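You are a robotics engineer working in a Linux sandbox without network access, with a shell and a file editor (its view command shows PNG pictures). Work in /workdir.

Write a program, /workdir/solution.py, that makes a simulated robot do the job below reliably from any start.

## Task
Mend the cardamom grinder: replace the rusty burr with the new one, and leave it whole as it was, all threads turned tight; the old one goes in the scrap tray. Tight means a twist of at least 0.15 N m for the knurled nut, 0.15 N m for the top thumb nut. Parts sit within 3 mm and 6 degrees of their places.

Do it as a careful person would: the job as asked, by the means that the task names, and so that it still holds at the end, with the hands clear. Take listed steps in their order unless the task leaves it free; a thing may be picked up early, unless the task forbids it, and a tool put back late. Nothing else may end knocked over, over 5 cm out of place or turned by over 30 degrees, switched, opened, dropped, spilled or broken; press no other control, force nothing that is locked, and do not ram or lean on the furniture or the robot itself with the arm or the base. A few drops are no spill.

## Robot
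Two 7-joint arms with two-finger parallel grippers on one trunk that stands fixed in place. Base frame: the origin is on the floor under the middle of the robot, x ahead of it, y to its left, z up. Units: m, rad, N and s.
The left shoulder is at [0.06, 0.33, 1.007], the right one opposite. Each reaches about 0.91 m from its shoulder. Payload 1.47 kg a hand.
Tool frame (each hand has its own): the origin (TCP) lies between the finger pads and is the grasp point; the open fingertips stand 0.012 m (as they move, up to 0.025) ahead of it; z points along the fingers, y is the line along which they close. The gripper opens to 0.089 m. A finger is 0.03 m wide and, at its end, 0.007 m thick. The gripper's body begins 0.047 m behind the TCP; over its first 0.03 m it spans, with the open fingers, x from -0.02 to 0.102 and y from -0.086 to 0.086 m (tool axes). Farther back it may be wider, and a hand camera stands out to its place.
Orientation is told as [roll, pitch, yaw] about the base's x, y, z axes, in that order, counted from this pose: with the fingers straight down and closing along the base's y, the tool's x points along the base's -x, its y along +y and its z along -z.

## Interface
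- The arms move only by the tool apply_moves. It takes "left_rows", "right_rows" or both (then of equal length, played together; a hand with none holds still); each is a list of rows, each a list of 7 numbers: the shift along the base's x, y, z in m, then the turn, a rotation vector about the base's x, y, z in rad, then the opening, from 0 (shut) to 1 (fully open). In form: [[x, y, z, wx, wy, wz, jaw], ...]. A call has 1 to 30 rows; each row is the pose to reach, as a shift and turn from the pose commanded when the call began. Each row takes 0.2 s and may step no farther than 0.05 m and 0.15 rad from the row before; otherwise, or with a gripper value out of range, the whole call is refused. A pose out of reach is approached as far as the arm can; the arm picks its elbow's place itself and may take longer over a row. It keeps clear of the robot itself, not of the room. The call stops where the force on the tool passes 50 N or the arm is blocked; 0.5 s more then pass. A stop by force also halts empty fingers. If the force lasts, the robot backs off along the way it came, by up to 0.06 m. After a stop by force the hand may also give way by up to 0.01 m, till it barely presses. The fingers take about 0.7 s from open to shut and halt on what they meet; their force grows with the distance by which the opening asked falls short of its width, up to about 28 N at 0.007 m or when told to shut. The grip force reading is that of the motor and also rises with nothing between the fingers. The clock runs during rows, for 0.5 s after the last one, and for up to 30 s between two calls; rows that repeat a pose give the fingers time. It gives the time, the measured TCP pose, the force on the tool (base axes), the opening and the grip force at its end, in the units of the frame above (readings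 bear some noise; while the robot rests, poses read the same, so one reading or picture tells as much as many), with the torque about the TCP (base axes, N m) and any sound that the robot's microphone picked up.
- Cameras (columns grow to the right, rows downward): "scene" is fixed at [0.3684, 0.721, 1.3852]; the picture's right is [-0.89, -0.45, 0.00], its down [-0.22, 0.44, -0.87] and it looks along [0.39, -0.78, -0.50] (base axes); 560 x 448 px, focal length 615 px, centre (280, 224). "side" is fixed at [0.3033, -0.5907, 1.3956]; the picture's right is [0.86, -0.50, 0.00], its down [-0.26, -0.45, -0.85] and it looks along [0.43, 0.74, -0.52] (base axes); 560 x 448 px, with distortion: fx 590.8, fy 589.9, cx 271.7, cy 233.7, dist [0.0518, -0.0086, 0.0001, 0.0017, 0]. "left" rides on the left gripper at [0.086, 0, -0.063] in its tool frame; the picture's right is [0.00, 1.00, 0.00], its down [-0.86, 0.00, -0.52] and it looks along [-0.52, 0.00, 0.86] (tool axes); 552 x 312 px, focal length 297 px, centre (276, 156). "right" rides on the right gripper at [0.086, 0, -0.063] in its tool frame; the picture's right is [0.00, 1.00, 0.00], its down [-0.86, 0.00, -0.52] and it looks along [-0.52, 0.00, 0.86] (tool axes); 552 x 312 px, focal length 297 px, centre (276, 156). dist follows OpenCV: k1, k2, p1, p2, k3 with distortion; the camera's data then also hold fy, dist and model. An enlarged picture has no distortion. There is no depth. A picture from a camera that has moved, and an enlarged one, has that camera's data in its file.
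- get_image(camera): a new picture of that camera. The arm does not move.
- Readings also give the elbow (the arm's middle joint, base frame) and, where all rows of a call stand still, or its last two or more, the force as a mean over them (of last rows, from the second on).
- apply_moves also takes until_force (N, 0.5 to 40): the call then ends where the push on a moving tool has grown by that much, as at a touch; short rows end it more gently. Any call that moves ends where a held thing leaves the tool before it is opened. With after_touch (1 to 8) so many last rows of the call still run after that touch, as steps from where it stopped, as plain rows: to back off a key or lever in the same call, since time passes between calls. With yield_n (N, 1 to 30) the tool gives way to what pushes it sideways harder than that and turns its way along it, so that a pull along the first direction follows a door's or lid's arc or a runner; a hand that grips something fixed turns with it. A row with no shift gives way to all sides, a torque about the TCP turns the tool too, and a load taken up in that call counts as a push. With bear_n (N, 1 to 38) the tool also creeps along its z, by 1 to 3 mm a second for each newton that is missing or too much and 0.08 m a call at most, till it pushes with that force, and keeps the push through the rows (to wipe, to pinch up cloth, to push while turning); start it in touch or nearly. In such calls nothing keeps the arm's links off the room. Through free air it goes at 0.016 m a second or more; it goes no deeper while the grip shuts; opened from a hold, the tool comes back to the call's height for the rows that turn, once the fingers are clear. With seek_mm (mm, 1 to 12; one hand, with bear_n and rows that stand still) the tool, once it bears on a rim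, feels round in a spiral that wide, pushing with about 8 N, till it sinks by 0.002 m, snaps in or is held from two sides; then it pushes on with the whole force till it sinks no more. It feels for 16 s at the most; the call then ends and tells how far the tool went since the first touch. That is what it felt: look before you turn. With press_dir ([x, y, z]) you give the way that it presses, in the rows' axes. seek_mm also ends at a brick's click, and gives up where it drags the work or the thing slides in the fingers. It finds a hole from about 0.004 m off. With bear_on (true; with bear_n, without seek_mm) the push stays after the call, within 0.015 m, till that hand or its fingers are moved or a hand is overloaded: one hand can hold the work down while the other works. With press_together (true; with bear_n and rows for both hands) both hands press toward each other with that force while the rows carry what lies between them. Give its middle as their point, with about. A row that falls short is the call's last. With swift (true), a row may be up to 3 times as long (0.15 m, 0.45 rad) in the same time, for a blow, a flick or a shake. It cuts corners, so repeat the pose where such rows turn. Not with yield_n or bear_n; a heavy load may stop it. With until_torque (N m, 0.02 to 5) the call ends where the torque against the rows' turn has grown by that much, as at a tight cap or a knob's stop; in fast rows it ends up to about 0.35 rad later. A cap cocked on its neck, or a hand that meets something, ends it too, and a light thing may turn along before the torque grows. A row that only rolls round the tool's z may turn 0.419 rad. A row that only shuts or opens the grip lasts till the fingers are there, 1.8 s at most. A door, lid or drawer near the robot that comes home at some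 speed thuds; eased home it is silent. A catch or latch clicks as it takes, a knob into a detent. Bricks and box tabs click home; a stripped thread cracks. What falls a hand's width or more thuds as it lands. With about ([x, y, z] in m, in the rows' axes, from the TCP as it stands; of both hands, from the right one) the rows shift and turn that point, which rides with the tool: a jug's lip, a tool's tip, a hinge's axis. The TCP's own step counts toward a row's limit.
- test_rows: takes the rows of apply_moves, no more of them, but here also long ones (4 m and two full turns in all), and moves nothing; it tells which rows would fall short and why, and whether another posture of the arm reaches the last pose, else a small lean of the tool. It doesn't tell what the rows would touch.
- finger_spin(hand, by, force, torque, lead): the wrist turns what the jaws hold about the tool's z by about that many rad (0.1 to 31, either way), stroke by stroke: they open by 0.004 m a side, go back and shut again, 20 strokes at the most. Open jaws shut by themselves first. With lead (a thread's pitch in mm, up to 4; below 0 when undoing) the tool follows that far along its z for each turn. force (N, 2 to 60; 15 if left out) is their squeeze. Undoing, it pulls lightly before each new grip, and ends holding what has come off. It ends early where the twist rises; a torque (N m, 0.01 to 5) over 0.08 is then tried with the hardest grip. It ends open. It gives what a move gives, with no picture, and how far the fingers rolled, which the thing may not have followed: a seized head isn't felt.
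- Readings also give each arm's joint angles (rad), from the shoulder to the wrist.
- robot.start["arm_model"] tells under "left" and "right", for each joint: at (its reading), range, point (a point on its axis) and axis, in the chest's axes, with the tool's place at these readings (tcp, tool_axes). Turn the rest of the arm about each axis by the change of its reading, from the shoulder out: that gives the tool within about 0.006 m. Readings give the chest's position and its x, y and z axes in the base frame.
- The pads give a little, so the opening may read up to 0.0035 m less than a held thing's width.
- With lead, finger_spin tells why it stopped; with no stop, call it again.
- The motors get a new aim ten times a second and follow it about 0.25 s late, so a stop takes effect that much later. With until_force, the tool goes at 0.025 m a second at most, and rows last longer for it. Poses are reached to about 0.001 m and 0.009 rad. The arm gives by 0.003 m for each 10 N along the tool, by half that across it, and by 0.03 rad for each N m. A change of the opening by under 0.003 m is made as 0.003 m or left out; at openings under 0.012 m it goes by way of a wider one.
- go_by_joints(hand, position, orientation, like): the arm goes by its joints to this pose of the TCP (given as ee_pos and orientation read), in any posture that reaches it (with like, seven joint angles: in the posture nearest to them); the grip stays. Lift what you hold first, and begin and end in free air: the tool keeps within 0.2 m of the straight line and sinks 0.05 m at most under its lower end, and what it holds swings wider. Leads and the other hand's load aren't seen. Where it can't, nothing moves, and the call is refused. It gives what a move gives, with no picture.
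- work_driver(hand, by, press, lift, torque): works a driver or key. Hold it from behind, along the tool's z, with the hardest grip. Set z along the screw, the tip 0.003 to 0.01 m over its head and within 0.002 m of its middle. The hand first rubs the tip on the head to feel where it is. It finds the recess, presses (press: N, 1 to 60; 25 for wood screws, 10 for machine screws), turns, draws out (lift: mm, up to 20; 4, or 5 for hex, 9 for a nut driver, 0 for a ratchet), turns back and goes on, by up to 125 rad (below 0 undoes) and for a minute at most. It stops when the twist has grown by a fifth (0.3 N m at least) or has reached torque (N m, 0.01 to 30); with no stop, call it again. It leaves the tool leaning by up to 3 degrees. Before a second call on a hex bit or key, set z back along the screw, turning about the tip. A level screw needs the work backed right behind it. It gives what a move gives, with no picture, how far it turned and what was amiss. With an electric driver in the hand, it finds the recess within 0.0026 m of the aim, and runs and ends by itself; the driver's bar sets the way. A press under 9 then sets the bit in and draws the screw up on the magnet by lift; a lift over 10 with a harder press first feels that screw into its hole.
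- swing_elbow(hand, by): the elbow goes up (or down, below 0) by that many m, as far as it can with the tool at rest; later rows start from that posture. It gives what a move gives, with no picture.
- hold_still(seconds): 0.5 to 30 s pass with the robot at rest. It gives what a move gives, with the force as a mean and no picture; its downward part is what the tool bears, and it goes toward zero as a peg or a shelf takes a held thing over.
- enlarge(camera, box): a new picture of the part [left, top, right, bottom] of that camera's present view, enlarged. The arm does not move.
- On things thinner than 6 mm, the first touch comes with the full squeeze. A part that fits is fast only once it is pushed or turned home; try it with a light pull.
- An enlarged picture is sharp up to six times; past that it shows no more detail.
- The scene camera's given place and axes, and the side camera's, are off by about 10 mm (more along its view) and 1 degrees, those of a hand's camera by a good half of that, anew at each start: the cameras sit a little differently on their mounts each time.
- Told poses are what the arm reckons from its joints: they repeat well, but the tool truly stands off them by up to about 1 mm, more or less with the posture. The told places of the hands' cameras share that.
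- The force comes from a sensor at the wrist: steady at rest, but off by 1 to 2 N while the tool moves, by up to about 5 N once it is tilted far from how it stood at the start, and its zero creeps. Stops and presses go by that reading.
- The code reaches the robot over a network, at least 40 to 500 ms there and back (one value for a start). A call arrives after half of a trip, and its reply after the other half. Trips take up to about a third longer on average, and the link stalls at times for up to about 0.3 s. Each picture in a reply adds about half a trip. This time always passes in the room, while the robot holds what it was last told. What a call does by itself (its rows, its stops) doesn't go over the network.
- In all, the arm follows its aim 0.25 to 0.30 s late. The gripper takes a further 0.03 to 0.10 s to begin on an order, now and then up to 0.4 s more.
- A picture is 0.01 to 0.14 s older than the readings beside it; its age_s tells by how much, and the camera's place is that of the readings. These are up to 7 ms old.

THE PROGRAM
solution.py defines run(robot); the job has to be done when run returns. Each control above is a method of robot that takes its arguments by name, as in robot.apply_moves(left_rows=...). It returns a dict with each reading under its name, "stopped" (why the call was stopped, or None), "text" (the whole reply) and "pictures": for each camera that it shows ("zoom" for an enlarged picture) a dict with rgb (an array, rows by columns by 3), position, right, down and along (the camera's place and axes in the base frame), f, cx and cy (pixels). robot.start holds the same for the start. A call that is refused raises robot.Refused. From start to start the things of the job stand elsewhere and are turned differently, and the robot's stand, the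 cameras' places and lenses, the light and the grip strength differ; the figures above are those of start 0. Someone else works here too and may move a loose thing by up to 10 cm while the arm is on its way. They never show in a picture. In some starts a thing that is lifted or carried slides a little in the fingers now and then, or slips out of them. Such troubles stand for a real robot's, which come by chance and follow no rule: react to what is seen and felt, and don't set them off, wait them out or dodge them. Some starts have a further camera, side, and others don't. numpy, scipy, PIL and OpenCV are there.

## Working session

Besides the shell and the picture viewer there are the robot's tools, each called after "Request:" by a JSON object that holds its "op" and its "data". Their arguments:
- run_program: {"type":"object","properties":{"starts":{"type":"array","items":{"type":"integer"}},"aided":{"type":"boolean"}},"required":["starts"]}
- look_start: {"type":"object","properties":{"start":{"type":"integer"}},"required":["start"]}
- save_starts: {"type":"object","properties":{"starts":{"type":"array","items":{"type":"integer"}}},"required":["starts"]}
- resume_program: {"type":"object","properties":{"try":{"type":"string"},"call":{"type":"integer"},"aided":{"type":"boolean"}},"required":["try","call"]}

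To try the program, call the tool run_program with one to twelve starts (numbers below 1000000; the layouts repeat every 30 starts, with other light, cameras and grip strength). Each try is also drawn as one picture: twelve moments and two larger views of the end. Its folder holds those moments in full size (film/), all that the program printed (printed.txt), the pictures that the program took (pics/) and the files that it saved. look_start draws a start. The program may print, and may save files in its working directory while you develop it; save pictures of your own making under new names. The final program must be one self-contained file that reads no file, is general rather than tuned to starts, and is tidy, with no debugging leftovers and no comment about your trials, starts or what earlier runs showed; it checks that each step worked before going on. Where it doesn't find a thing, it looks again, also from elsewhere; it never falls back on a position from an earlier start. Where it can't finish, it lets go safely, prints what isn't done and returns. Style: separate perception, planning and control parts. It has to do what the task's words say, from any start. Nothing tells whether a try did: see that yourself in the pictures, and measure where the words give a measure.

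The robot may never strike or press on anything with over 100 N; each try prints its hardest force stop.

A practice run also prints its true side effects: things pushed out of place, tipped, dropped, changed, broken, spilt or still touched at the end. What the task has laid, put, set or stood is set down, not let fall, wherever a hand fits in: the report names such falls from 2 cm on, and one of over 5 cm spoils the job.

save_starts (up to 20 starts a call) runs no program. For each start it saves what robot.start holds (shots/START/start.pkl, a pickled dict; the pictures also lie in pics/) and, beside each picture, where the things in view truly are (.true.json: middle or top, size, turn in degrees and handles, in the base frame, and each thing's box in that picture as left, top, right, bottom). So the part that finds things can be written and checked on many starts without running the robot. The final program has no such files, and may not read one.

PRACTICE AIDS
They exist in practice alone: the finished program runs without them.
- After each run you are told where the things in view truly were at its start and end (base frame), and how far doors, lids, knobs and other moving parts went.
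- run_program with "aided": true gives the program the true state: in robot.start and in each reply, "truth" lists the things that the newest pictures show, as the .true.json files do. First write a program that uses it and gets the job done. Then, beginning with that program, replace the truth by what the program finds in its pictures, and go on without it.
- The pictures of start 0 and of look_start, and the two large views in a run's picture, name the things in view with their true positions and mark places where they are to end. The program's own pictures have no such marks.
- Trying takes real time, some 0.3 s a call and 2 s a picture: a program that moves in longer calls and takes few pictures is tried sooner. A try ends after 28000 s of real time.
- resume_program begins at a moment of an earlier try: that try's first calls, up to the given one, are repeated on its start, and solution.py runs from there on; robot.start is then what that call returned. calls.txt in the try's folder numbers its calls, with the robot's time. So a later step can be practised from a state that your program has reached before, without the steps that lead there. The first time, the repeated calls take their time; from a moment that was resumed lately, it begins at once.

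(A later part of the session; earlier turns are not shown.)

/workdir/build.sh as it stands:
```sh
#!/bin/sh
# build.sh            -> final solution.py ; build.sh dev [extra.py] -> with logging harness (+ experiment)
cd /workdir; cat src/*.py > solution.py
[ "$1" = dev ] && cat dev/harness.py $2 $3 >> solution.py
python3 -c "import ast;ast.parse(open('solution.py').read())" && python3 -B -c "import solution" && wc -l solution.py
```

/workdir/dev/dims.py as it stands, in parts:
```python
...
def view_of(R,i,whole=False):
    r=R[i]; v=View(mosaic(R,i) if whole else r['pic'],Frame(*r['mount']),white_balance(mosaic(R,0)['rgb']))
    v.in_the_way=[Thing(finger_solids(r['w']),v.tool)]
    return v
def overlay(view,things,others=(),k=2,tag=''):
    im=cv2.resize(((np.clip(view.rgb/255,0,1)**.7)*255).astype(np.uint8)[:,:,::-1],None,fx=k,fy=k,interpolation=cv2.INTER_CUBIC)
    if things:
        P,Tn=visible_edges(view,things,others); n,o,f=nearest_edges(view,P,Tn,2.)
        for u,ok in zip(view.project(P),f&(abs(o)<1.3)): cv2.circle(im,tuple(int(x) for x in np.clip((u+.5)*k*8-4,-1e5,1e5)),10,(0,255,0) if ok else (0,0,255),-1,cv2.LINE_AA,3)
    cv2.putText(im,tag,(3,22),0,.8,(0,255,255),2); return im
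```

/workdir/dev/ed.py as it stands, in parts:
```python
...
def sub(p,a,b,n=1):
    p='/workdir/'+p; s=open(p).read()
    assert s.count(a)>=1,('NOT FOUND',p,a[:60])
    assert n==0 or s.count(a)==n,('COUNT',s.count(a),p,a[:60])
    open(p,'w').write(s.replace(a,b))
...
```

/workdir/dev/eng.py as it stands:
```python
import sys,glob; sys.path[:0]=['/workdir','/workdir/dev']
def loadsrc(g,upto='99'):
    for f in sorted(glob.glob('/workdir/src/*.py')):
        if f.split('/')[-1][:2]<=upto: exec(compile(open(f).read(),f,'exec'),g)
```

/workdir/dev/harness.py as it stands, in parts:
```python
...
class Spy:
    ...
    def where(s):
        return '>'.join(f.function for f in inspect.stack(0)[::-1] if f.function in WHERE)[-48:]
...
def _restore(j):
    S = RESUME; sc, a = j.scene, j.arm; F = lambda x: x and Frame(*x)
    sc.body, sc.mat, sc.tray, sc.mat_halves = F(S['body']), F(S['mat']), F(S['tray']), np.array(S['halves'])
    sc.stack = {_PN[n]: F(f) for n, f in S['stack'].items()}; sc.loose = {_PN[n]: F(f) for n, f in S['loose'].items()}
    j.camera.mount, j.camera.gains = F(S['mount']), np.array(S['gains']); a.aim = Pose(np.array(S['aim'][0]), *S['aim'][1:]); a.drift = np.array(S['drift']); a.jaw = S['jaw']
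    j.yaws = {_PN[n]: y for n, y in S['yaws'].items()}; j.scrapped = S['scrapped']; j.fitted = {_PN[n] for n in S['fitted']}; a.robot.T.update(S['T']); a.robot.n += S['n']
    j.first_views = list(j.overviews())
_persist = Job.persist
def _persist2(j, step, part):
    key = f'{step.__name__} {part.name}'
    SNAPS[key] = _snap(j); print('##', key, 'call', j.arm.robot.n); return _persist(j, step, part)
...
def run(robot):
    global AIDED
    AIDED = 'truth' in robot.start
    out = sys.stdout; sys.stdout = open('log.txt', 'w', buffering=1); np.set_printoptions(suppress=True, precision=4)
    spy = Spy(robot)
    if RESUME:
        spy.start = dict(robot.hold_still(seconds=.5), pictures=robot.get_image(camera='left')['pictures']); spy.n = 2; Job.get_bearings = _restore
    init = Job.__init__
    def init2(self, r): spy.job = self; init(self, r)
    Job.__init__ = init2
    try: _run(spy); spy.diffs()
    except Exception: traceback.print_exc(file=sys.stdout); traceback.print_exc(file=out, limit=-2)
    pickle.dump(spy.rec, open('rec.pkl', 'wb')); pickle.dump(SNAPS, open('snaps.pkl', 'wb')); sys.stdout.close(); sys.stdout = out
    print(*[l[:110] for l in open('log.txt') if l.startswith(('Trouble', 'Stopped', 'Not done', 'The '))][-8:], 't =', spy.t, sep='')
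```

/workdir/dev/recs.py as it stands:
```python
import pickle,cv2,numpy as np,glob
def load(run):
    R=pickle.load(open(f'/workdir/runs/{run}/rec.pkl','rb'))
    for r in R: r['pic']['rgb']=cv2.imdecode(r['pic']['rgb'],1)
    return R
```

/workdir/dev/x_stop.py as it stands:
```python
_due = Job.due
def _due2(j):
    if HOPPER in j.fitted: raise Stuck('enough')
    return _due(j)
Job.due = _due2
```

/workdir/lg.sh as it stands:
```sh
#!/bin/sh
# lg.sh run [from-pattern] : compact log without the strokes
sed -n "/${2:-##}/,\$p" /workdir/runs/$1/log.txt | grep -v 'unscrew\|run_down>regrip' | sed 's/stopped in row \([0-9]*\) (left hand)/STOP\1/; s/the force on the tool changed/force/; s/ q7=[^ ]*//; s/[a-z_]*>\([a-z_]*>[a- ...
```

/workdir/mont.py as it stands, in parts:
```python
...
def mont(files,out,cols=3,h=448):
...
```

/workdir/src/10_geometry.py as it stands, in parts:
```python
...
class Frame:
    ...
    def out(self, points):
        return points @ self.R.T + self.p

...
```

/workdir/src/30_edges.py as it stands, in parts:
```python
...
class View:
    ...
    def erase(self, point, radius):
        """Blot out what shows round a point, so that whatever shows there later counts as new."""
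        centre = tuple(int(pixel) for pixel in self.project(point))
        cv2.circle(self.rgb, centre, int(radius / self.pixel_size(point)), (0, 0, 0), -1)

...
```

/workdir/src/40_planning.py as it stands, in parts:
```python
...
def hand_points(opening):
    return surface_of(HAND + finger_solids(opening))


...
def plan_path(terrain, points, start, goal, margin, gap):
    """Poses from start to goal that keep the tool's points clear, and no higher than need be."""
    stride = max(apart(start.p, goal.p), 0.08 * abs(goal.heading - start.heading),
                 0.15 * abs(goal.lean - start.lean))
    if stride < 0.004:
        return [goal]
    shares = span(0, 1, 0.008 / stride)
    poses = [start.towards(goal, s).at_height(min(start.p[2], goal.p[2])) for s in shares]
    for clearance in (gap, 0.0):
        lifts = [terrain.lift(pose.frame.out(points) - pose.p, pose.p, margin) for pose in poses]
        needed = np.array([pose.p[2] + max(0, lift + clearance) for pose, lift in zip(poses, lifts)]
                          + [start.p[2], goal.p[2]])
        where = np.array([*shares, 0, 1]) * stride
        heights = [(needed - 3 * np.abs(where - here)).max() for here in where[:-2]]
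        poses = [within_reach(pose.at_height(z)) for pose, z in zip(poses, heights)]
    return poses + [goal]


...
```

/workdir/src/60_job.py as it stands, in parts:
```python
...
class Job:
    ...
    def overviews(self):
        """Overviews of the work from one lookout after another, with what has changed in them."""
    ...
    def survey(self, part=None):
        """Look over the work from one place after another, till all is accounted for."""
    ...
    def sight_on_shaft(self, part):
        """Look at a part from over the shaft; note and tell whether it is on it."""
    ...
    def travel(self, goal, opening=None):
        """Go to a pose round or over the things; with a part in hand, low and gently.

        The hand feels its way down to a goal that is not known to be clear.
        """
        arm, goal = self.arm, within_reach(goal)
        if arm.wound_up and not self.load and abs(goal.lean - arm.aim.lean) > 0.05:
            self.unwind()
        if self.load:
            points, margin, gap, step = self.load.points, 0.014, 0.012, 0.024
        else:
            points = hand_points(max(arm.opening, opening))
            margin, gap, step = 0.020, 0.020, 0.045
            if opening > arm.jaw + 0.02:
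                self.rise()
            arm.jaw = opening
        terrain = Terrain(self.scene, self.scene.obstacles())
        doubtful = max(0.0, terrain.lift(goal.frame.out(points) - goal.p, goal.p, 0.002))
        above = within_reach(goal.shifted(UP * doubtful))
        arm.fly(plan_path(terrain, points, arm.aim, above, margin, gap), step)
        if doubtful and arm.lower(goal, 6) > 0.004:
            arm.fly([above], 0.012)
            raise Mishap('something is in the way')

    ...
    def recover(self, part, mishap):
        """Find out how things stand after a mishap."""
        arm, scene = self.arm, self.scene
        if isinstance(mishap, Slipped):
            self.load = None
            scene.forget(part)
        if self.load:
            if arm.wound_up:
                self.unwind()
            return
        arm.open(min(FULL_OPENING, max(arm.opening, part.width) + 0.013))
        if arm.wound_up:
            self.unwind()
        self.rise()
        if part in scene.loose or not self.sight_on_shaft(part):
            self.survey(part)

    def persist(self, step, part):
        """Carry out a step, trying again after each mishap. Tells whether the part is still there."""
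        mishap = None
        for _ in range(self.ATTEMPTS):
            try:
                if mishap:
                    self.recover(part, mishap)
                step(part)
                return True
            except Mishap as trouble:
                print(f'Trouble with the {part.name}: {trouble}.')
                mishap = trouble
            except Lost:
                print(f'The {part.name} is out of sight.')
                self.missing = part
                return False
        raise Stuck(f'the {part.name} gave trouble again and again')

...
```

```bash
cd /workdir
python3 - <<'E'
import sys; sys.path.insert(0,'dev')
from ed import *
sub(J,'''            points = hand_points(max(arm.opening, opening))
            margin, gap, step = 0.020, 0.020, 0.045
''','''            widths = np.linspace(arm.opening, opening, 2 + int(abs(opening - arm.opening) / 0.025))
            points = np.vstack([hand_points(width) for width in widths])
            margin, gap, step = 0.020, 0.020, 0.036
''')
sub(P,'''        heights = [(needed - 3 * np.abs(where - here)).max() for here in where[:-2]]
''','''        heights = np.array([(needed - 3 * np.abs(where - here)).max() for here in where[:-2]])
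        heights = np.minimum(np.maximum.accumulate(heights), np.maximum.accumulate(heights[::-1])[::-1])
''')
sub(P,'''    """Poses from start to goal that keep the tool's points clear, and no higher than need be."""''',
'''    """Poses from start to goal that keep the tool's points clear, in one arch that is kept low."""''')
sub(J,'''        if part in scene.loose or not self.sight_on_shaft(part):
            self.survey(part)
''','''        if part in scene.loose:
            self.survey()
        elif not self.sight_on_shaft(part):
            self.survey(part)
''')
sub('dev/harness.py','''    j.first_views = list(j.overviews())
''','''    j.first_views = list(j.overviews())
    for v in j.first_views:
        for p, f in sc.loose.items(): v.erase(f.out(p.middle), p.radius + .01)
''')
E
grep -n "def travel" -A 26 src/60_job.py; ./build.sh dev dev/x_resume.py dev/x_stop.py
```

```text
197:    def travel(self, goal, opening=None):
198-        """Go to a pose round or over the things; with a part in hand, low and gently.
199-
200-        The hand feels its way down to a goal that is not known to be clear.
201-        """
202-        arm, goal = self.arm, within_reach(goal)
203-        if arm.wound_up and not self.load and abs(goal.lean - arm.aim.lean) > 0.05:
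204-            self.unwind()
205-        if self.load:
206-            points, margin, gap, step = self.load.points, 0.014, 0.012, 0.024
207-        else:
208-            widths = np.linspace(arm.opening, opening, 2 + int(abs(opening - arm.opening) / 0.025))
209-            points = np.vstack([hand_points(width) for width in widths])
210-            margin, gap, step = 0.020, 0.020, 0.036
211-            if opening > arm.jaw + 0.02:
212-                self.rise()
213-            arm.jaw = opening
214-        terrain = Terrain(self.scene, self.scene.obstacles())
215-        doubtful = max(0.0, terrain.lift(goal.frame.out(points) - goal.p, goal.p, 0.002))
216-        above = within_reach(goal.shifted(UP * doubtful))
217-        arm.fly(plan_path(terrain, points, arm.aim, above, margin, gap), step)
218-        if doubtful and arm.lower(goal, 6) > 0.004:
219-            arm.fly([above], 0.012)
220-            raise Mishap('something is in the way')
221-
222-    def rise(self, height=0.0):
223-        """Draw the open fingers straight up, out of the things and at least to this height."""
2224 solution.py
```

Request:
{"op": "resume_program", "data": {"try": "027_start113", "call": 189, "aided": true}}

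```text
start 113: the program ran to its end; ended at 457 s after 46 calls; force stops 0; side effects: none; picture: runs/029_start113/film.png
truly, at the start (base frame, m): cardamom grinder body middle [0.62, 0.125, 0.82], turned -76.0 degrees; new burr middle [0.605, -0.011, 0.752], turned -50.0 degrees; grinding ring middle [0.62, 0.125, 0.816], turned -76.0 degrees; grinder hopper middle [0.62, 0.125, 0.842], turned -76.0 degrees; grinder crank middle [0.612, 0.096, 0.896], turned -106.0 degrees; knurled nut middle [0.62, 0.125, 0.876], turned -76.0 degrees; top thumb nut middle [0.62, 0.125, 0.903], turned -76.0 degrees; rusty burr middle [0.62, 0.125, 0.82], turned -76.0 degrees; scrap top [0.711, -0.03, 0.741], turned -109.0 degrees; small tea glass middle [0.56, 0.455, 0.764], turned -90.0 degrees
truly, at the end (base frame, m): cardamom grinder body middle [0.619, 0.125, 0.82], turned -76.0 degrees; new burr middle [0.62, 0.125, 0.82], turned -89.0 degrees; grinding ring middle [0.62, 0.125, 0.816], turned -75.0 degrees; grinder hopper middle [0.62, 0.125, 0.842], turned -77.0 degrees; grinder crank middle [0.747, 0.203, 0.752], turned 1.0 degrees; knurled nut middle [0.603, 0.318, 0.742], turned 133.0 degrees; top thumb nut middle [0.555, -0.022, 0.747], turned 101.0 degrees; rusty burr middle [0.71, -0.031, 0.756], turned -93.0 degrees; scrap top [0.711, -0.03, 0.741], turned -109.0 degrees; clean tag middle [0.56, -0.408, 0.767], turned 0.0 degrees; dry tag middle [0.56, -0.368, 0.767], turned 0.0 degrees; tag block middle [0.56, -0.388, 0.735], turned -90.0 degrees
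Stopped: enough.
Not done: fit the knurled nut, fit the crank, fit the thumb nut.
t =456.8
```

```bash
cd /workdir && cat > dev/x_slip.py <<'E'

# ---- practice only: let parts go in mid-carry
_P, _MAX, _SALT = 0.3, 3, 1
class Slippy:
    def __init__(s, r, spy):
        s.r, s.spy, s.left = r, spy, _MAX
        s.rng = np.random.default_rng([_SALT, int(r.start['pictures']['left']['rgb'].sum())])
    def __getattr__(s, n): return getattr(s.r, n)
    def apply_moves(s, **k):
        j = s.spy.job; rows = k.get('left_rows')
        if rows and j.load and j.arm.gripped and len(rows) >= 5 and len(k) == 1 and 'travel' in s.spy.where() and s.left and s.rng.random() < _P:
            i = s.rng.integers(0, len(rows) - 2); s.left -= 1
            rows = [list(r) for r in rows[:i + 3]]
            for r in rows[i:]: r[6] = (j.load.width + 0.006) / 0.089
            print(f'The INJ drop {j.load.part.name} at', np.round(j.arm.aim.p + rows[i + 1][:3] - j.scene.body.p, 2))
            s.r.apply_moves(left_rows=rows)
            r = s.r.apply_moves(left_rows=[[0] * 7]); r['stopped'] = 'injected'
            return r
        return s.r.apply_moves(**k)
_spy_init = Spy.__init__
def _spy_init2(s, robot):
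    _spy_init(s, robot); s.r = Slippy(robot, s)
Spy.__init__ = _spy_init2
E
sed -i "s/\]\[-8:\], 't =', spy.t/][-2:], 't =', spy.t/" dev/harness.py; ./build.sh dev dev/x_slip.py
```

```text
2241 solution.py
```

Request:
{"op": "run_program", "data": {"starts": [114,115,116,117,118,119,120,121,122,123,124,125], "aided": true}}

```text
start 114: the program ran to its end; ended at 367 s after 197 calls; force stops 0; side effects: none; picture: runs/030_start114/film.png
truly, at the start (base frame, m): cardamom grinder body middle [0.626, 0.118, 0.82], turned -67.0 degrees; new burr middle [0.612, -0.024, 0.752], turned 31.0 degrees; grinding ring middle [0.626, 0.118, 0.816], turned -67.0 degrees; grinder hopper middle [0.626, 0.118, 0.842], turned -67.0 degrees; grinder crank middle [0.623, 0.088, 0.896], turned -97.0 degrees; knurled nut middle [0.626, 0.118, 0.876], turned -67.0 degrees; top thumb nut middle [0.626, 0.118, 0.903], turned -67.0 degrees; rusty burr middle [0.626, 0.118, 0.82], turned -67.0 degrees; scrap top [0.711, -0.072, 0.741], turned -87.0 degrees
truly, at the end (base frame, m): cardamom grinder body middle [0.627, 0.118, 0.82], turned -67.0 degrees; new burr middle [0.612, -0.025, 0.752], turned 31.0 degrees; grinding ring middle [0.627, 0.118, 0.816], turned -67.0 degrees; grinder hopper middle [0.581, 0.2, 0.773], turned -24.0 degrees; grinder crank middle [0.718, 0.121, 0.747], turned 104.0 degrees; knurled nut middle [0.647, 0.275, 0.742], turned -168.0 degrees; top thumb nut middle [0.712, 0.219, 0.747], turned 120.0 degrees; rusty burr middle [0.627, 0.118, 0.82], turned -67.0 degrees; scrap top [0.712, -0.072, 0.741], turned -87.0 degrees; clean tag middle [0.56, -0.408, 0.767], turned 0.0 degrees; dry tag middle [0.56, -0.368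, 0.767], turned 0.0 degrees; tag block middle [0.56, -0.388, 0.735], turned -90.0 degrees
Stopped: the hopper is nowhere to be seen.
Not done: scrap the rusty burr, fit the new burr, fit the grinding ring, fit the hopper, fit the knurled nut, t =367.3

start 115: the simulator could not run this start; take another

start 116: the program ran to its end; ended at 376 s after 196 calls; force stops 0; side effects: cm burr old was dropped, not set down; picture: runs/030_start116/film.png
truly, at the start (base frame, m): cardamom grinder body middle [0.614, 0.129, 0.82], turned -108.0 degrees; new burr middle [0.563, 0.011, 0.752], turned 84.0 degrees; grinding ring middle [0.614, 0.129, 0.816], turned -108.0 degrees; grinder hopper middle [0.614, 0.129, 0.842], turned -108.0 degrees; grinder crank middle [0.592, 0.109, 0.896], turned -138.0 degrees; knurled nut middle [0.614, 0.129, 0.876], turned -108.0 degrees; top thumb nut middle [0.614, 0.129, 0.903], turned -108.0 degrees; rusty burr middle [0.614, 0.129, 0.82], turned -108.0 degrees; scrap top [0.66, -0.032, 0.741], turned -90.0 degrees; scrap tray middle [0.66, -0.032, 0.748], turned -90.0 degrees; blue work board middle [0.654, 0.113, 0.731], turned -88.0 degrees; dry tag middle [0.56, -0.368, 0.767], turned 0.0 degrees
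truly, at the end (base frame, m): cardamom grinder body middle [0.615, 0.129, 0.82], turned -108.0 degrees; new burr middle [0.564, 0.011, 0.752], turned 84.0 degrees; grinding ring middle [0.733, 0.286, 0.748], turned -87.0 degrees; grinder hopper middle [0.603, 0.283, 0.766], turned -180.0 degrees; grinder crank middle [0.765, 0.207, 0.752], turned 1.0 degrees; knurled nut middle [0.727, 0.076, 0.742], turned 49.0 degrees; top thumb nut middle [0.673, 0.254, 0.747], turned 62.0 degrees; rusty burr middle [0.654, -0.057, 0.752], turned 89.0 degrees; scrap top [0.66, -0.034, 0.741], turned -89.0 degrees; clean tag middle [0.56, -0.408, 0.767], turned 0.0 degrees; dry tag middle [0.56, -0.368, 0.767], turned 0.0 degrees; tag block middle [0.56, -0.388, 0.735], turned -90.0 degrees
Stopped: the rusty burr gave trouble again and again.
Not done: scrap the rusty burr, fit the new burr, fit the grinding ring, fit the hopper, fit the knurled nut, t =375.7

start 117: the program ran to its end; ended at 458 s after 276 calls; force stops 0; side effects: none; picture: runs/030_start117/film.png
truly, at the start (base frame, m): cardamom grinder body middle [0.617, 0.099, 0.82], turned -90.0 degrees; new burr middle [0.755, 0.089, 0.752], turned 164.0 degrees; grinding ring middle [0.617, 0.099, 0.816], turned -90.0 degrees; grinder hopper middle [0.617, 0.099, 0.842], turned -90.0 degrees; grinder crank middle [0.602, 0.073, 0.896], turned -120.0 degrees; knurled nut middle [0.617, 0.099, 0.876], turned -90.0 degrees; top thumb nut middle [0.617, 0.099, 0.903], turned -90.0 degrees; rusty burr middle [0.617, 0.099, 0.82], turned -90.0 degrees; scrap top [0.693, -0.083, 0.741], turned -93.0 degrees; blue work board middle [0.647, 0.109, 0.731], turned -93.0 degrees; small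 tea glass middle [0.56, 0.455, 0.764], turned -90.0 degrees
truly, at the end (base frame, m): cardamom grinder body middle [0.618, 0.099, 0.82], turned -90.0 degrees; new burr middle [0.618, 0.099, 0.82], turned -137.0 degrees; grinding ring middle [0.618, 0.099, 0.816], turned -90.0 degrees; grinder hopper middle [0.569, -0.047, 0.766], turned 28.0 degrees; grinder crank middle [0.754, 0.186, 0.752], turned 1.0 degrees; knurled nut middle [0.716, 0.246, 0.742], turned 112.0 degrees; top thumb nut middle [0.649, 0.239, 0.747], turned 98.0 degrees; rusty burr middle [0.691, -0.08, 0.756], turned 168.0 degrees; scrap top [0.693, -0.083, 0.741], turned -93.0 degrees; clean tag middle [0.56, -0.408, 0.767], turned 0.0 degrees; dry tag middle [0.56, -0.368, 0.767], turned 0.0 degrees; tag block middle [0.56, -0.388, 0.735], turned -90.0 degrees
Stopped: the hopper is nowhere to be seen.
Not done: fit the hopper, fit the knurled nut, fit the crank, fit the thumb nut.
t =458.2

start 118: the simulator could not run this start; take another

start 119: the program ran to its end; ended at 925 s after 402 calls; force stops 0; side effects: none; picture: runs/030_start119/film.png
truly, at the start (base frame, m): cardamom grinder body middle [0.681, 0.168, 0.82], turned -117.0 degrees; new burr middle [0.632, -0.005, 0.752], turned -91.0 degrees; grinding ring middle [0.681, 0.168, 0.816], turned -117.0 degrees; grinder hopper middle [0.681, 0.168, 0.842], turned -117.0 degrees; grinder crank middle [0.655, 0.151, 0.896], turned -147.0 degrees; knurled nut middle [0.681, 0.168, 0.876], turned -117.0 degrees; top thumb nut middle [0.681, 0.168, 0.903], turned -117.0 degrees; rusty burr middle [0.681, 0.168, 0.82], turned -117.0 degrees; scrap top [0.713, -0.046, 0.741], turned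 -171.0 degrees
truly, at the end (base frame, m): cardamom grinder body middle [0.681, 0.168, 0.82], turned -117.0 degrees; new burr middle [0.682, 0.168, 0.82], turned -82.0 degrees; grinding ring middle [0.681, 0.168, 0.816], turned -119.0 degrees; grinder hopper middle [0.681, 0.169, 0.842], turned -116.0 degrees; grinder crank middle [0.657, 0.151, 0.896], turned -146.0 degrees; knurled nut middle [0.681, 0.168, 0.876], turned 80.0 degrees; top thumb nut middle [0.681, 0.168, 0.903], turned 30.0 degrees; rusty burr middle [0.717, -0.054, 0.756], turned -139.0 degrees; scrap top [0.716, -0.055, 0.741], turned -166.0 degrees; clean tag middle [0.61, -0.408, 0.767], turned 0.0 degrees; dry tag middle [0.61, -0.368, 0.767], turned 0.0 degrees; tag block middle [0.61, -0.388, 0.735], turned -90.0 degrees
The thumb nut is tight: 0.30 N m.
The grinder is mended.
t =924.8

start 120: the program ran to its end; ended at 791 s after 402 calls; force stops 0; side effects: none; picture: runs/030_start120/film.png
truly, at the start (base frame, m): cardamom grinder body middle [0.728, 0.136, 0.82], turned -128.0 degrees; new burr middle [0.618, -0.098, 0.752], turned 57.0 degrees; grinding ring middle [0.728, 0.136, 0.816], turned -128.0 degrees; grinder hopper middle [0.728, 0.136, 0.842], turned -128.0 degrees; grinder crank middle [0.7, 0.125, 0.896], turned -158.0 degrees; knurled nut middle [0.728, 0.136, 0.876], turned -128.0 degrees; top thumb nut middle [0.728, 0.136, 0.903], turned -128.0 degrees; rusty burr middle [0.728, 0.136, 0.82], turned -128.0 degrees; scrap top [0.726, -0.079, 0.741], turned -114.0 degrees
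truly, at the end (base frame, m): cardamom grinder body middle [0.73, 0.135, 0.82], turned -128.0 degrees; new burr middle [0.73, 0.135, 0.82], turned 5.0 degrees; grinding ring middle [0.73, 0.135, 0.816], turned -122.0 degrees; grinder hopper middle [0.73, 0.135, 0.842], turned -128.0 degrees; grinder crank middle [0.702, 0.123, 0.896], turned -158.0 degrees; knurled nut middle [0.73, 0.135, 0.876], turned -62.0 degrees; top thumb nut middle [0.73, 0.135, 0.903], turned 133.0 degrees; rusty burr middle [0.726, -0.079, 0.756], turned -147.0 degrees; scrap top [0.726, -0.079, 0.741], turned -114.0 degrees; clean tag middle [0.61, -0.458, 0.767], turned 0.0 degrees; dry tag middle [0.61, -0.418, 0.767], turned 0.0 degrees; tag block middle [0.61, -0.438, 0.735], turned -90.0 degrees
The thumb nut is tight: 0.23 N m.
The grinder is mended.
t =790.8

start 121: the program ran to its end; ended at 378 s after 205 calls; force stops 0; side effects: none; picture: runs/030_start121/film.png
truly, at the start (base frame, m): cardamom grinder body middle [0.663, 0.095, 0.82], turned -60.0 degrees; new burr middle [0.791, 0.07, 0.752], turned 70.0 degrees; grinding ring middle [0.663, 0.095, 0.816], turned -60.0 degrees; grinder hopper middle [0.663, 0.095, 0.842], turned -60.0 degrees; grinder crank middle [0.663, 0.065, 0.896], turned -90.0 degrees; knurled nut middle [0.663, 0.095, 0.876], turned -60.0 degrees; top thumb nut middle [0.663, 0.095, 0.903], turned -60.0 degrees; rusty burr middle [0.663, 0.095, 0.82], turned -60.0 degrees; scrap top [0.711, -0.111, 0.741], turned -100.0 degrees
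truly, at the end (base frame, m): cardamom grinder body middle [0.662, 0.096, 0.82], turned -60.0 degrees; new burr middle [0.791, 0.07, 0.752], turned 70.0 degrees; grinding ring middle [0.662, 0.096, 0.816], turned -60.0 degrees; grinder hopper middle [0.662, 0.096, 0.842], turned -61.0 degrees; grinder crank middle [0.672, 0.245, 0.747], turned -61.0 degrees; knurled nut middle [0.733, 0.223, 0.742], turned 106.0 degrees; top thumb nut middle [0.667, 0.113, 0.843], turned -171.0 degrees; rusty burr middle [0.662, 0.095, 0.82], turned -56.0 degrees; scrap top [0.711, -0.111, 0.741], turned -100.0 degrees; clean tag middle [0.61, -0.458, 0.767], turned 0.0 degrees; dry tag middle [0.61, -0.418, 0.767], turned 0.0 degrees
Stopped: the hopper gave trouble again and again.
Not done: scrap the rusty burr, fit the new burr, fit the grinding ring, fit the hopper, fit the knurled nut, t =377.8

start 122: the simulator could not run this start; take another

start 123: the program ran to its end; ended at 804 s after 401 calls; force stops 0; side effects: none; picture: runs/030_start123/film.png
truly, at the start (base frame, m): cardamom grinder body middle [0.689, 0.197, 0.82], turned -70.0 degrees; new burr middle [0.557, 0.048, 0.752], turned 41.0 degrees; grinding ring middle [0.689, 0.197, 0.816], turned -70.0 degrees; grinder hopper middle [0.689, 0.197, 0.842], turned -70.0 degrees; grinder crank middle [0.684, 0.167, 0.896], turned -100.0 degrees; knurled nut middle [0.689, 0.197, 0.876], turned -70.0 degrees; top thumb nut middle [0.689, 0.197, 0.903], turned -70.0 degrees; rusty burr middle [0.689, 0.197, 0.82], turned -70.0 degrees; scrap top [0.691, 0.031, 0.741], turned -94.0 degrees; small tea glass middle [0.56, 0.54, 0.764], turned -90.0 degrees
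truly, at the end (base frame, m): cardamom grinder body middle [0.689, 0.197, 0.82], turned -70.0 degrees; new burr middle [0.689, 0.197, 0.82], turned 56.0 degrees; grinding ring middle [0.689, 0.196, 0.816], turned -84.0 degrees; grinder hopper middle [0.689, 0.196, 0.842], turned 110.0 degrees; grinder crank middle [0.685, 0.167, 0.896], turned -99.0 degrees; knurled nut middle [0.689, 0.197, 0.876], turned 80.0 degrees; top thumb nut middle [0.689, 0.197, 0.903], turned 88.0 degrees; rusty burr middle [0.691, 0.031, 0.756], turned -77.0 degrees; scrap top [0.691, 0.031, 0.741], turned -94.0 degrees; clean tag middle [0.56, -0.408, 0.767], turned 0.0 degrees; dry tag middle [0.56, -0.368, 0.767], turned 0.0 degrees; tag block middle [0.56, -0.388, 0.735], turned -90.0 degrees
The thumb nut is tight: 0.24 N m.
The grinder is mended.
t =804.2

start 124: the program ran to its end; ended at 930 s after 424 calls; force stops 0; side effects: none; picture: runs/030_start124/film.png
truly, at the start (base frame, m): cardamom grinder body middle [0.683, 0.136, 0.82], turned -106.0 degrees; new burr middle [0.805, 0.158, 0.752], turned 53.0 degrees; grinding ring middle [0.683, 0.136, 0.816], turned -106.0 degrees; grinder hopper middle [0.683, 0.136, 0.842], turned -106.0 degrees; grinder crank middle [0.661, 0.114, 0.896], turned -136.0 degrees; knurled nut middle [0.683, 0.136, 0.876], turned -106.0 degrees; top thumb nut middle [0.683, 0.136, 0.903], turned -106.0 degrees; rusty burr middle [0.683, 0.136, 0.82], turned -106.0 degrees; scrap top [0.721, -0.055, 0.741], turned -106.0 degrees
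truly, at the end (base frame, m): cardamom grinder body middle [0.683, 0.135, 0.82], turned -107.0 degrees; new burr middle [0.683, 0.135, 0.82], turned 49.0 degrees; grinding ring middle [0.683, 0.135, 0.816], turned -106.0 degrees; grinder hopper middle [0.684, 0.135, 0.842], turned -107.0 degrees; grinder crank middle [0.662, 0.114, 0.896], turned -135.0 degrees; knurled nut middle [0.683, 0.135, 0.876], turned 35.0 degrees; top thumb nut middle [0.683, 0.135, 0.903], turned -4.0 degrees; rusty burr middle [0.721, -0.054, 0.756], turned -125.0 degrees; scrap top [0.721, -0.055, 0.741], turned -106.0 degrees; clean tag middle [0.61, -0.408, 0.767], turned 0.0 degrees; dry tag middle [0.61, -0.368, 0.767], turned 0.0 degrees; tag block middle [0.61, -0.388, 0.735], turned -90.0 degrees
The thumb nut is tight: 0.28 N m.
The grinder is mended.
t =930.1

start 125: the program ran to its end; ended at 360 s after 201 calls; force stops 0; side effects: none; picture: runs/030_start125/film.png
truly, at the start (base frame, m): cardamom grinder body middle [0.714, 0.099, 0.82], turned -75.0 degrees; new burr middle [0.579, -0.016, 0.752], turned 69.0 degrees; grinding ring middle [0.714, 0.099, 0.816], turned -75.0 degrees; grinder hopper middle [0.714, 0.099, 0.842], turned -75.0 degrees; grinder crank middle [0.706, 0.069, 0.896], turned -105.0 degrees; knurled nut middle [0.714, 0.099, 0.876], turned -75.0 degrees; top thumb nut middle [0.714, 0.099, 0.903], turned -75.0 degrees; rusty burr middle [0.714, 0.099, 0.82], turned -75.0 degrees; scrap top [0.605, -0.137, 0.741], turned -164.0 degrees; small tea glass middle [0.56, 0.355, 0.764], turned -90.0 degrees; small tea glass middle [0.56, 0.44, 0.764], turned -90.0 degrees; scrap tray middle [0.605, -0.137, 0.748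], turned -164.0 degrees; small tea glass middle [0.65, 0.355, 0.764], turned -90.0 degrees
truly, at the end (base frame, m): cardamom grinder body middle [0.712, 0.099, 0.82], turned -76.0 degrees; new burr middle [0.579, -0.016, 0.752], turned 69.0 degrees; grinding ring middle [0.712, 0.098, 0.816], turned -75.0 degrees; grinder hopper middle [0.508, 0.053, 0.767], turned 92.0 degrees; grinder crank middle [0.689, -0.067, 0.752], turned -54.0 degrees; knurled nut middle [0.728, 0.234, 0.742], turned 104.0 degrees; top thumb nut middle [0.668, 0.229, 0.747], turned -165.0 degrees; rusty burr middle [0.712, 0.099, 0.82], turned -76.0 degrees; scrap top [0.605, -0.137, 0.741], turned -164.0 degrees; dry tag middle [0.56, -0.468, 0.767], turned 0.0 degrees; clean tag middle [0.56, -0.508, 0.767], turned 0.0 degrees; tag block middle [0.56, -0.488, 0.735], turned -90.0 degrees
Stopped: the hopper is nowhere to be seen.
Not done: scrap the rusty burr, fit the new burr, fit the grinding ring, fit the hopper, fit the knurled nut, t =359.6
```

```bash
cd /workdir; ls runs | grep ^030; ls runs/030_start115 2>/dev/null; for s in 114 116 117 119 120 121 123 124 125; do echo == $s; grep -h '^The INJ\|^Trouble\|^Stopped\|out of sight' runs/030_start$s/log.txt | cut -c1-90 | uniq -c | sed 's/^ *//; s/Trouble with the //' | tr '\n' '|'; echo; done
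```

```text
030_start114
030_start115
030_start116
030_start117
030_start118
030_start119
030_start120
030_start121
030_start122
030_start123
030_start124
030_start125
log.txt
pics
printed.txt
solution.py
== 114
1 The INJ drop crank at [0.   0.09 0.17]|1 crank: it left the fingers.|1 The INJ drop knurled nut at [0.   0.13 0.09]|1 knurled nut: it left the fingers.|1 The INJ drop hopper at [-0.04  0.06  0.15]|1 hopper: it left the fingers.|1 The hopper is out of sight.|1 Stopped: the hopper is nowhere to be seen.|
== 116
1 The INJ drop rusty burr at [ 0.01 -0.05  0.18]|1 rusty burr: it left the fingers.|6 rusty burr: there is no room to grip it.|1 Stopped: the rusty burr gave trouble again and again.|
== 117
1 The INJ drop rusty burr at [ 0.04 -0.12  0.12]|1 rusty burr: it left the fingers.|1 grinding ring: it left the fingers.|1 The INJ drop hopper at [-0.01 -0.02  0.24]|1 hopper: it left the fingers.|1 The hopper is out of sight.|1 Stopped: the hopper is nowhere to be seen.|
== 119
1 The INJ drop knurled nut at [-0.   -0.1   0.11]|1 knurled nut: it left the fingers.|1 The INJ drop crank at [0.03 0.13 0.08]|1 crank: it left the fingers.|
== 120
1 The INJ drop thumb nut at [-0.03  0.14  0.09]|1 thumb nut: it left the fingers.|1 The INJ drop knurled nut at [-0.11  0.07  0.11]|1 knurled nut: it left the fingers.|1 The INJ drop new burr at [-0.06 -0.11  0.1 ]|1 new burr: it left the fingers.|
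== 121
1 The INJ drop thumb nut at [0.02 0.04 0.18]|1 thumb nut: it left the fingers.|1 The INJ drop crank at [0.02 0.11 0.12]|1 crank: it left the fingers.|1 crank: there is no room to grip it.|1 hopper: it left the fingers.|6 hopper: the grinder was not where it had been.|1 Stopped: the hopper gave trouble again and again.|
== 123
1 The INJ drop grinding ring at [-0.07 -0.02  0.13]|1 grinding ring: it left the fingers.|1 The INJ drop new burr at [-0.03 -0.03  0.21]|1 new burr: it left the fingers.|1 The INJ drop hopper at [-0.08 -0.2   0.12]|1 hopper: it left the fingers.|
== 124
1 The INJ drop thumb nut at [0.   0.03 0.2 ]|1 thumb nut: it left the fingers.|1 The INJ drop thumb nut at [0.02 0.15 0.09]|2 thumb nut: it left the fingers.|1 The INJ drop knurled nut at [-0.01  0.11  0.08]|1 knurled nut: it left the fingers.|
== 125
2 hopper: it left the fingers.|1 hopper: the grinder was not where it had been.|1 The INJ drop hopper at [-0.05  0.04  0.18]|1 hopper: it left the fingers.|1 The hopper is out of sight.|1 Stopped: the hopper is nowhere to be seen.|
```

```bash
cd /workdir && cat dev/dims.py; cat dev/t_tum.py | head -60
```

```text
from eng import *; loadsrc(globals(),'40')
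from recs import load; from mont import mont; import pickle,sys
np.set_printoptions(suppress=True,precision=2,linewidth=170)
PARTS={'top thumb nut':THUMB_NUT,'grinder crank':CRANK,'knurled nut':KNURLED_NUT,'grinder hopper':HOPPER,'grinding ring':RING,'rusty burr':RUSTY_BURR,'new burr':NEW_BURR}
BYNAME={p.name:p for p in PARTS.values()}
def tframe(T,n):
    t=T[n]; c=np.array(t['centre'],float); y=np.radians(t['yaw'])
    if n=='cardamom grinder body': c[2]=0.737; return Frame.upright(c,y)
    R=turn(UP*y)
    if n=='grinder crank':
        R=R@turn([0,np.radians(t['tilt']),0]); return Frame(c-R@[0.0305,0,0.015],R)
    return Frame(c-UP*PARTS[n].height/2,R)
def mosaic(R,i):
    t=[R[i+k]['pic'] for k in range(4)]
    return {**t[0],'rgb':np.vstack([np.hstack([t[0]['rgb'],t[1]['rgb']]),np.hstack([t[2]['rgb'],t[3]['rgb']])])}
def scene_of(r):
    sc=Scene(); F=lambda x:x and Frame(*x)
    sc.body,sc.mat,sc.tray,sc.mat_halves=F(r['body']),F(r['mat']),F(r['tray']),r['halves']
    sc.stack={BYNAME[n]:F(f) for n,f in r['stack'].items()}; sc.loose={BYNAME[n]:F(f) for n,f in r['loose'].items()}
    return sc
def view_of(R,i,whole=False):
    r=R[i]; v=View(mosaic(R,i) if whole else r['pic'],Frame(*r['mount']),white_balance(mosaic(R,0)['rgb']))
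    v.in_the_way=[Thing(finger_solids(r['w']),v.tool)]
    return v
def overlay(view,things,others=(),k=2,tag=''):
    im=cv2.resize(((np.clip(view.rgb/255,0,1)**.7)*255).astype(np.uint8)[:,:,::-1],None,fx=k,fy=k,interpolation=cv2.INTER_CUBIC)
    if things:
        P,Tn=visible_edges(view,things,others); n,o,f=nearest_edges(view,P,Tn,2.)
        for u,ok in zip(view.project(P),f&(abs(o)<1.3)): cv2.circle(im,tuple(int(x) for x in np.clip((u+.5)*k*8-4,-1e5,1e5)),10,(0,255,0) if ok else (0,0,255),-1,cv2.LINE_AA,3)
    cv2.putText(im,tag,(3,22),0,.8,(0,255,255),2); return im
from dims import *
import time
NAME={v:k for k,v in PARTS.items()}
def case(run,ref,i,part,whole=True,others_true=True):
    R=RS.setdefault(run,None) or load(run); RS[run]=R
    r=R[i]; v=view_of(R,i,whole); sc=scene_of(r); sc.forget(part)
    T=R[-1]['T'] if run.startswith('025') else r['T']; t=T[NAME[part]]; c=np.array(t['centre'])
    for p in list(sc.loose):
        tt=T[NAME[p]]
        if tt['tilt']>10 or tt['centre'][2]<.7: sc.forget(p)
        else: sc.loose[p]=tframe(T,NAME[p])
    if ref is not None:
        R[ref]['mount']=r['mount']; v.compare(view_of(R,ref,True),.737)
    t0=time.time()
    f=find_loose(v,sc,part,sc.mat.p if whole else c+[.003,.003,0],.42 if whole else .045)
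    if f is None: print(run,i,part.name,None); return v,None
    cc=f.frame.out(np.array([.0305*(part is CRANK),0,part.height/2]))
    print(run[-8:],i,part.name,'sup %.2f n %d'%(f.support,f.count),'e',(cc-c)*1e3,'tilt %.0f/%s'%(np.degrees(f.frame.tilt),t['tilt']),'bear %.0f'%np.degrees(part.bearing(f.frame)),'%.1fs'%(time.time()-t0))
    return v,f
RS={}
CASES=[('025_start42',8,39,THUMB_NUT),('025_start42',24,55,THUMB_NUT),('025_start42',None,59,THUMB_NUT,False),('025_start42',None,60,THUMB_NUT,False),
('025_start42',8,39,KNURLED_NUT),('025_start42',12,43,KNURLED_NUT),('025_start42',16,47,KNURLED_NUT),('025_start42',24,55,KNURLED_NUT),('025_start42',None,63,KNURLED_NUT,False),('025_start42',None,64,KNURLED_NUT,False),
('025_start31',8,39,CRANK),('025_start31',20,51,CRANK),('025_start31',None,59,CRANK,False),('025_start31',None,60,CRANK,False),
('023_start23',0,59,THUMB_NUT),('023_start23',None,63,THUMB_NUT),('023_start23',None,71,THUMB_NUT),('023_start5',0,64,THUMB_NUT),('023_start5',None,68,THUMB_NUT),('023_start5',None,76,THUMB_NUT),
('025_start31',8,39,THUMB_NUT),('025_start31',20,51,THUMB_NUT),('025_start42',8,39,NEW_BURR),('025_start42',24,55,NEW_BURR)]
ims=[]
for c in CASES:
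    v,f=case(*c); part=c[3]
    if f:
        im=overlay(v,part.at(f.frame),k=2); u=(v.project(f.frame.out(part.middle))*2).astype(int); h=int(2*max(.024,part.radius*1.1)/v.pixel_size(f.frame.p))
        im=cv2.resize(cv2.getRectSubPix(im,(2*h,2*h),(float(u[0]),float(u[1]))),(170,170),interpolation=cv2.INTER_AREA); cv2.putText(im,str(c[2]),(2,14),0,.5,(0,255,255),1)
    else: im=np.zeros((170,170,3),np.uint8)
    ims.append(im)
while len(ims)%8: ims.append(ims[0]*0)
cv2.imwrite('/tmp/a.png',np.vstack([np.hstack(ims[k:k+8]) for k in range(0,len(ims),8)]))
```

```bash
cd /workdir && for s in 115 118 122; do echo == $s; cat runs/030_start$s/printed.txt | tail -3; wc -l runs/030_start$s/log.txt; grep -h '^The INJ\|^Trouble\|^Stopped\|out of sight' runs/030_start$s/log.txt | cut -c1-90 | uniq -c | sed 's/^ *//; s/Trouble with the //' | tr '\n' '|'; echo; tail -4 runs/030_start$s/log.txt | cut -c1-250; done
```

```text
== 115
314 runs/030_start115/log.txt
1 The INJ drop knurled nut at [0.01 0.1  0.12]|1 knurled nut: it left the fingers.|1 The INJ drop rusty burr at [-0.   -0.04  0.2 ]|1 rusty burr: it left the fingers.|
      track sup=0.99 n=93
      track sup=0.96 n=277
      track sup=0.97 n=137
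      find_loose sup=0.98 n=59
== 118
345 runs/030_start118/log.txt
1 The INJ drop rusty burr at [ 0.03 -0.08  0.15]|1 rusty burr: it left the fingers.|1 The INJ drop rusty burr at [ 0.05 -0.16  0.12]|1 rusty burr: it left the fingers.|
      track sup=0.95 n=59
## fit new burr call 185
      pick (array([0.713, 0.003, 0.785]), np.float64(-0.36), 0.66, 0.018000000000000002, True)
      ~ rusty burr  e=[-0.1  1.  -0. ] yaw=-36.1/-162.0 tilt=0.2/0 
== 122
340 runs/030_start122/log.txt
1 The INJ drop crank at [0.01 0.01 0.21]|1 crank: it left the fingers.|1 The INJ drop knurled nut at [0.06 0.17 0.09]|1 knurled nut: it left the fingers.|
      ~ new burr stack e=[-0.1  1.2 -0.7] yaw=-18.8/115.0 tilt=0.2/0 [-0.3  0.  68. ]
186 t=351.7 fit>pick_up>travel>rise r1 p=[0.6702, 0.1202, 0.9457] q7=-0.6,0.2,0.4 F=[-0.1, 0.2, -0.3] Mz=0.0 w=0.0313 cpu=3.5
187 t=353.8 fit>pick_up>travel r6 p=[0.614, 0.0017, 0.8347] q7=-1.2,0.4,1.6 F=[0.3, 0.1, 0.1] Mz=-0.01 w=0.0581 
188 pic58 fit>pick_up>sight_loose
```

```bash
cd /workdir && cat dev/mont.py 2>/dev/null || cat mont.py; cat dev/recs.py; cat > dev/show.py <<'E'
"show.py out cols h RUN:i[o] ... : recorded pictures (o = overview mosaic from i)"
from dims import *
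ims=[]; RS={}
for a in sys.argv[4:]:
    run,i=a.split(':'); R=RS.get(run) or RS.setdefault(run,load(run)); whole=i.endswith('o'); i=int(i.rstrip('o'))
    v=view_of(R,i,whole); ims.append(overlay(v,None,k=1,tag=a[-10:]))
mont(ims,sys.argv[1],int(sys.argv[2]),int(sys.argv[3]))
E
for s in 114 117 121 125 116; do echo == $s; grep -A12 '^Trouble' runs/030_start$s/log.txt | grep 'pic[0-9]' | awk '{printf "%s:%s ", $2, substr($3,length($3)-22)}' | cut -c1-600; echo; done
```

```text
import sys,cv2,numpy as np
def mont(files,out,cols=3,h=448):
    ims=[cv2.imread(f) if isinstance(f,str) else f for f in files]
    ims=[cv2.resize(i,(int(i.shape[1]*h/i.shape[0]),h),interpolation=cv2.INTER_CUBIC if h>i.shape[0] else cv2.INTER_AREA) for i in ims]
    w=max(i.shape[1] for i in ims)
    rows=(len(ims)+cols-1)//cols
    M=np.zeros((rows*h,cols*w,3),np.uint8)
    for k,i in enumerate(ims):
        i=i.copy()
        if isinstance(files[k],str): cv2.putText(i,files[k].split('/')[-1],(3,12),0,.4,(0,255,255))
        M[k//cols*h:k//cols*h+h,k%cols*w:k%cols*w+i.shape[1]]=i
    cv2.imwrite(out,M)
if __name__=='__main__':
    mont(sys.argv[4:],sys.argv[1],int(sys.argv[2]),int(sys.argv[3]))
import pickle,cv2,numpy as np,glob
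def load(run):
    R=pickle.load(open(f'/workdir/runs/{run}/rec.pkl','rb'))
    for r in R: r['pic']['rgb']=cv2.imdecode(r['pic']['rgb'],1)
    return R
== 114
pic32:recover>sight_on_shaft pic33:ecover>survey>overviews pic34:ecover>survey>overviews pic35:ecover>survey>overviews pic38:recover>sight_on_shaft pic39:ecover>survey>overviews pic40:ecover>survey>overviews pic41:ecover>survey>overviews pic42:ecover>survey>overviews pic47:recover>sight_on_shaft pic48:ecover>survey>overviews pic49:ecover>survey>overviews pic50:ecover>survey>overviews pic51:ecover>survey>overviews 

== 117
pic44:recover>sight_on_shaft pic45:ecover>survey>overviews pic46:ecover>survey>overviews pic47:ecover>survey>overviews pic56:recover>sight_on_shaft pic57:ecover>survey>overviews pic58:ecover>survey>overviews pic59:ecover>survey>overviews pic65:recover>sight_on_shaft pic66:ecover>survey>overviews pic67:ecover>survey>overviews pic68:ecover>survey>overviews pic69:ecover>survey>overviews 

== 121
pic29:recover>sight_on_shaft pic30:ecover>survey>overviews pic31:ecover>survey>overviews pic32:ecover>survey>overviews pic47:recover>sight_on_shaft pic48:ecover>survey>overviews pic49:ecover>survey>overviews pic50:ecover>survey>overviews pic57:ecover>survey>overviews pic58:ecover>survey>overviews pic59:ecover>survey>overviews pic60:ecover>survey>overviews pic65:recover>sight_on_shaft pic66:rinder>survey>overviews pic67:rinder>survey>overviews pic68:rinder>survey>overviews pic69:rinder>survey>overviews pic70:recover>sight_on_shaft pic71:rinder>survey>overviews pic72:rinder>survey>overviews pic7

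== 125
pic38:recover>sight_on_shaft pic39:take_off>sight_on_shaft pic40:recover>sight_on_shaft pic41:rinder>survey>overviews pic42:rinder>survey>overviews pic43:rinder>survey>overviews pic44:rinder>survey>overviews pic45:recover>sight_on_shaft pic46:take_off>sight_on_shaft pic47:recover>sight_on_shaft pic48:ecover>survey>overviews pic49:ecover>survey>overviews pic50:ecover>survey>overviews pic51:ecover>survey>overviews 

== 116
pic44:recover>sight_on_shaft pic45:ecover>survey>overviews pic46:ecover>survey>overviews pic49:ecover>survey>overviews pic50:ecover>survey>overviews pic51:ecover>survey>overviews pic52:ecover>survey>overviews pic53:ecover>survey>overviews pic54:ecover>survey>overviews pic55:ecover>survey>overviews pic56:ecover>survey>overviews pic57:ecover>survey>overviews pic58:ecover>survey>overviews pic59:ecover>survey>overviews pic60:ecover>survey>overviews pic61:ecover>survey>overviews pic62:ecover>survey>overviews pic63:ecover>survey>overviews pic64:ecover>survey>overviews pic65:ecover>survey>overviews p
```

```bash
cd /workdir && ./lg.sh 030_start125 '## remove hopper' 215 | head -48
```

```text
## remove hopper call 111
 ~ knurled nut e=[ .3 1.8 -1.2] yaw=-53.9/104.0 tilt=.2/0 
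112 t=239.8 sight_on_shaft>travel r7 p=[.7133 .0993 .9432] F=[-.6 -.1 -.5] Mz=.02 w=.0328 
113 pic37 remove>take_off>sight_on_shaft
 track sup=.94 n=501
 track sup=.96 n=230
 ~ body e=[ .2 1.1 -.9] yaw=-75.4/-75.0 tilt=.1/0 
 ~ hopper stack e=[ .4 1.2 -.9] yaw=-75.4/-75.0 tilt=.1/0 [-.1 .1 76.1]
114 t=241.3 take_off>reach_down r2 p=[.7132 .0996 .9009] F=[-.6 .1 -.4] Mz=.01 w=.0328 
115 t=243.6 reach_down>lower r8 p=[.7138 .1002 .8793] F=[-.5 .3 -.5] Mz=.02 w=.0328 
116 t=244.8 take_off>shut_on r1 p=[.714 .0997 .8799] F=[-.8 .1 -.2] Mz=.02 w=.02 
 ~ load hopper [-9.8 -. 66.6] e=[ .9 1.3 -.9] yaw=-75.4/-75.0 tilt=.1/0
117 t=247.0 remove>take_off r9 p=[.7134 .0996 .9582] F=[-.6 .0 -.8] Mz=.0 w=.0 ring[.714 .098 .816]y-75t0 opper[.714 .099 .842]y-76t0 STOP8: the held thing left the tool; 
Trouble with the hopper: it left the fingers.
118 t=248.2 recover>open r1 p=[.7135 .0996 .9585] F=[-.8 -.2 -.8] Mz=.01 w=.0328 
119 t=249.1 sight_on_shaft>travel r1 p=[.7136 .0996 .9446] F=[-.4 .6 .0] Mz=.01 w=.0328 
120 pic38 recover>sight_on_shaft
 track sup=.51 n=509
 track sup=.96 n=234
 ~ body e=[ .2 .6 -1.2] yaw=-75.5/-75.0 tilt=.1/0 
 ~ hopper stack e=[ .4 .7 -1.2] yaw=-75.7/-76.0 tilt=.1/0 [-. .1 76. ]
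121 t=250.4 sight_on_shaft>travel r1 p=[.7136 .0995 .9444] F=[-.3 .4 -.2] Mz=.01 w=.0328 
122 pic39 remove>take_off>sight_on_shaft
 track sup=.91 n=505
 track sup=.96 n=233
 ~ body e=[ .3 .7 -1.2] yaw=-75.5/-75.0 tilt=.1/0 
 ~ hopper stack e=[ .4 .8 -1.2] yaw=-75.7/-76.0 tilt=.0/0 [-. .1 76. ]
123 t=251.9 take_off>reach_down r2 p=[.7135 .0993 .9015] F=[.4 .2 -.5] Mz=-.02 w=.0328 
124 t=254.2 reach_down>lower r8 p=[.713 .0995 .8794] F=[-.6 .2 -.3] Mz=.01 w=.0328 
125 t=255.6 take_off>shut_on r1 p=[.713 .0993 .8796] F=[-.7 -.1 -.2] Mz=.02 w=.02 
 ~ load hopper [-10. -. 66.2] e=[-. .7 -1.2] yaw=-75.7/-76.0 tilt=.0/0
126 t=257.3 remove>take_off r9 p=[.7117 .0992 .918] F=[-5.3 1.5 -2.8] Mz=.01 w=.0056 body[.712 .099 .82]y-76t0 ring[.712 .098 .816]y-75t0 opper[.712 .099 .842]y-76t0 burr[.712 .099 .82]y-76t0 STOP5: the held thing l
Trouble with the hopper: it left the fingers.
127 t=258.9 recover>open r1 p=[.7117 .0993 .9181] F=[-.7 .0 -.6] Mz=.01 w=.0328 
128 t=260.0 recover>rise r1 p=[.7128 .0993 .9442] F=[-.6 .2 -.3] Mz=.01 w=.0328 
129 t=261.0 sight_on_shaft>travel r1 p=[.7143 .099 .9454] F=[-.7 .1 -.5] Mz=.02 w=.0328 
130 pic40 recover>sight_on_shaft
 track sup=.49 n=505
131 t=265.1 overviews>travel r14 p=[.5535 .0194 1.238] F=[-.3 -.7 -.1] Mz=.07 w=.0888 
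132 pic41 er>sight_on_shaft>sight_grinder>survey>overviews
133 pic42 er>sight_on_shaft>sight_grinder>survey>overviews
134 pic43 er>sight_on_shaft>sight_grinder>survey>overviews
135 pic44 er>sight_on_shaft>sight_grinder>survey>overviews
 track sup=.64 n=579
 track sup=1.00 n=59
 track sup=.98 n=86
 track sup=.94 n=96
 track sup=.97 n=94
```

```bash
cd /workdir/dev && python3 show.py /tmp/a.png 3 330 030_start114:48o 030_start117:66o 030_start125:48o 030_start121:66o 030_start121:65 030_start116:49o
```

```text
(no output)
```

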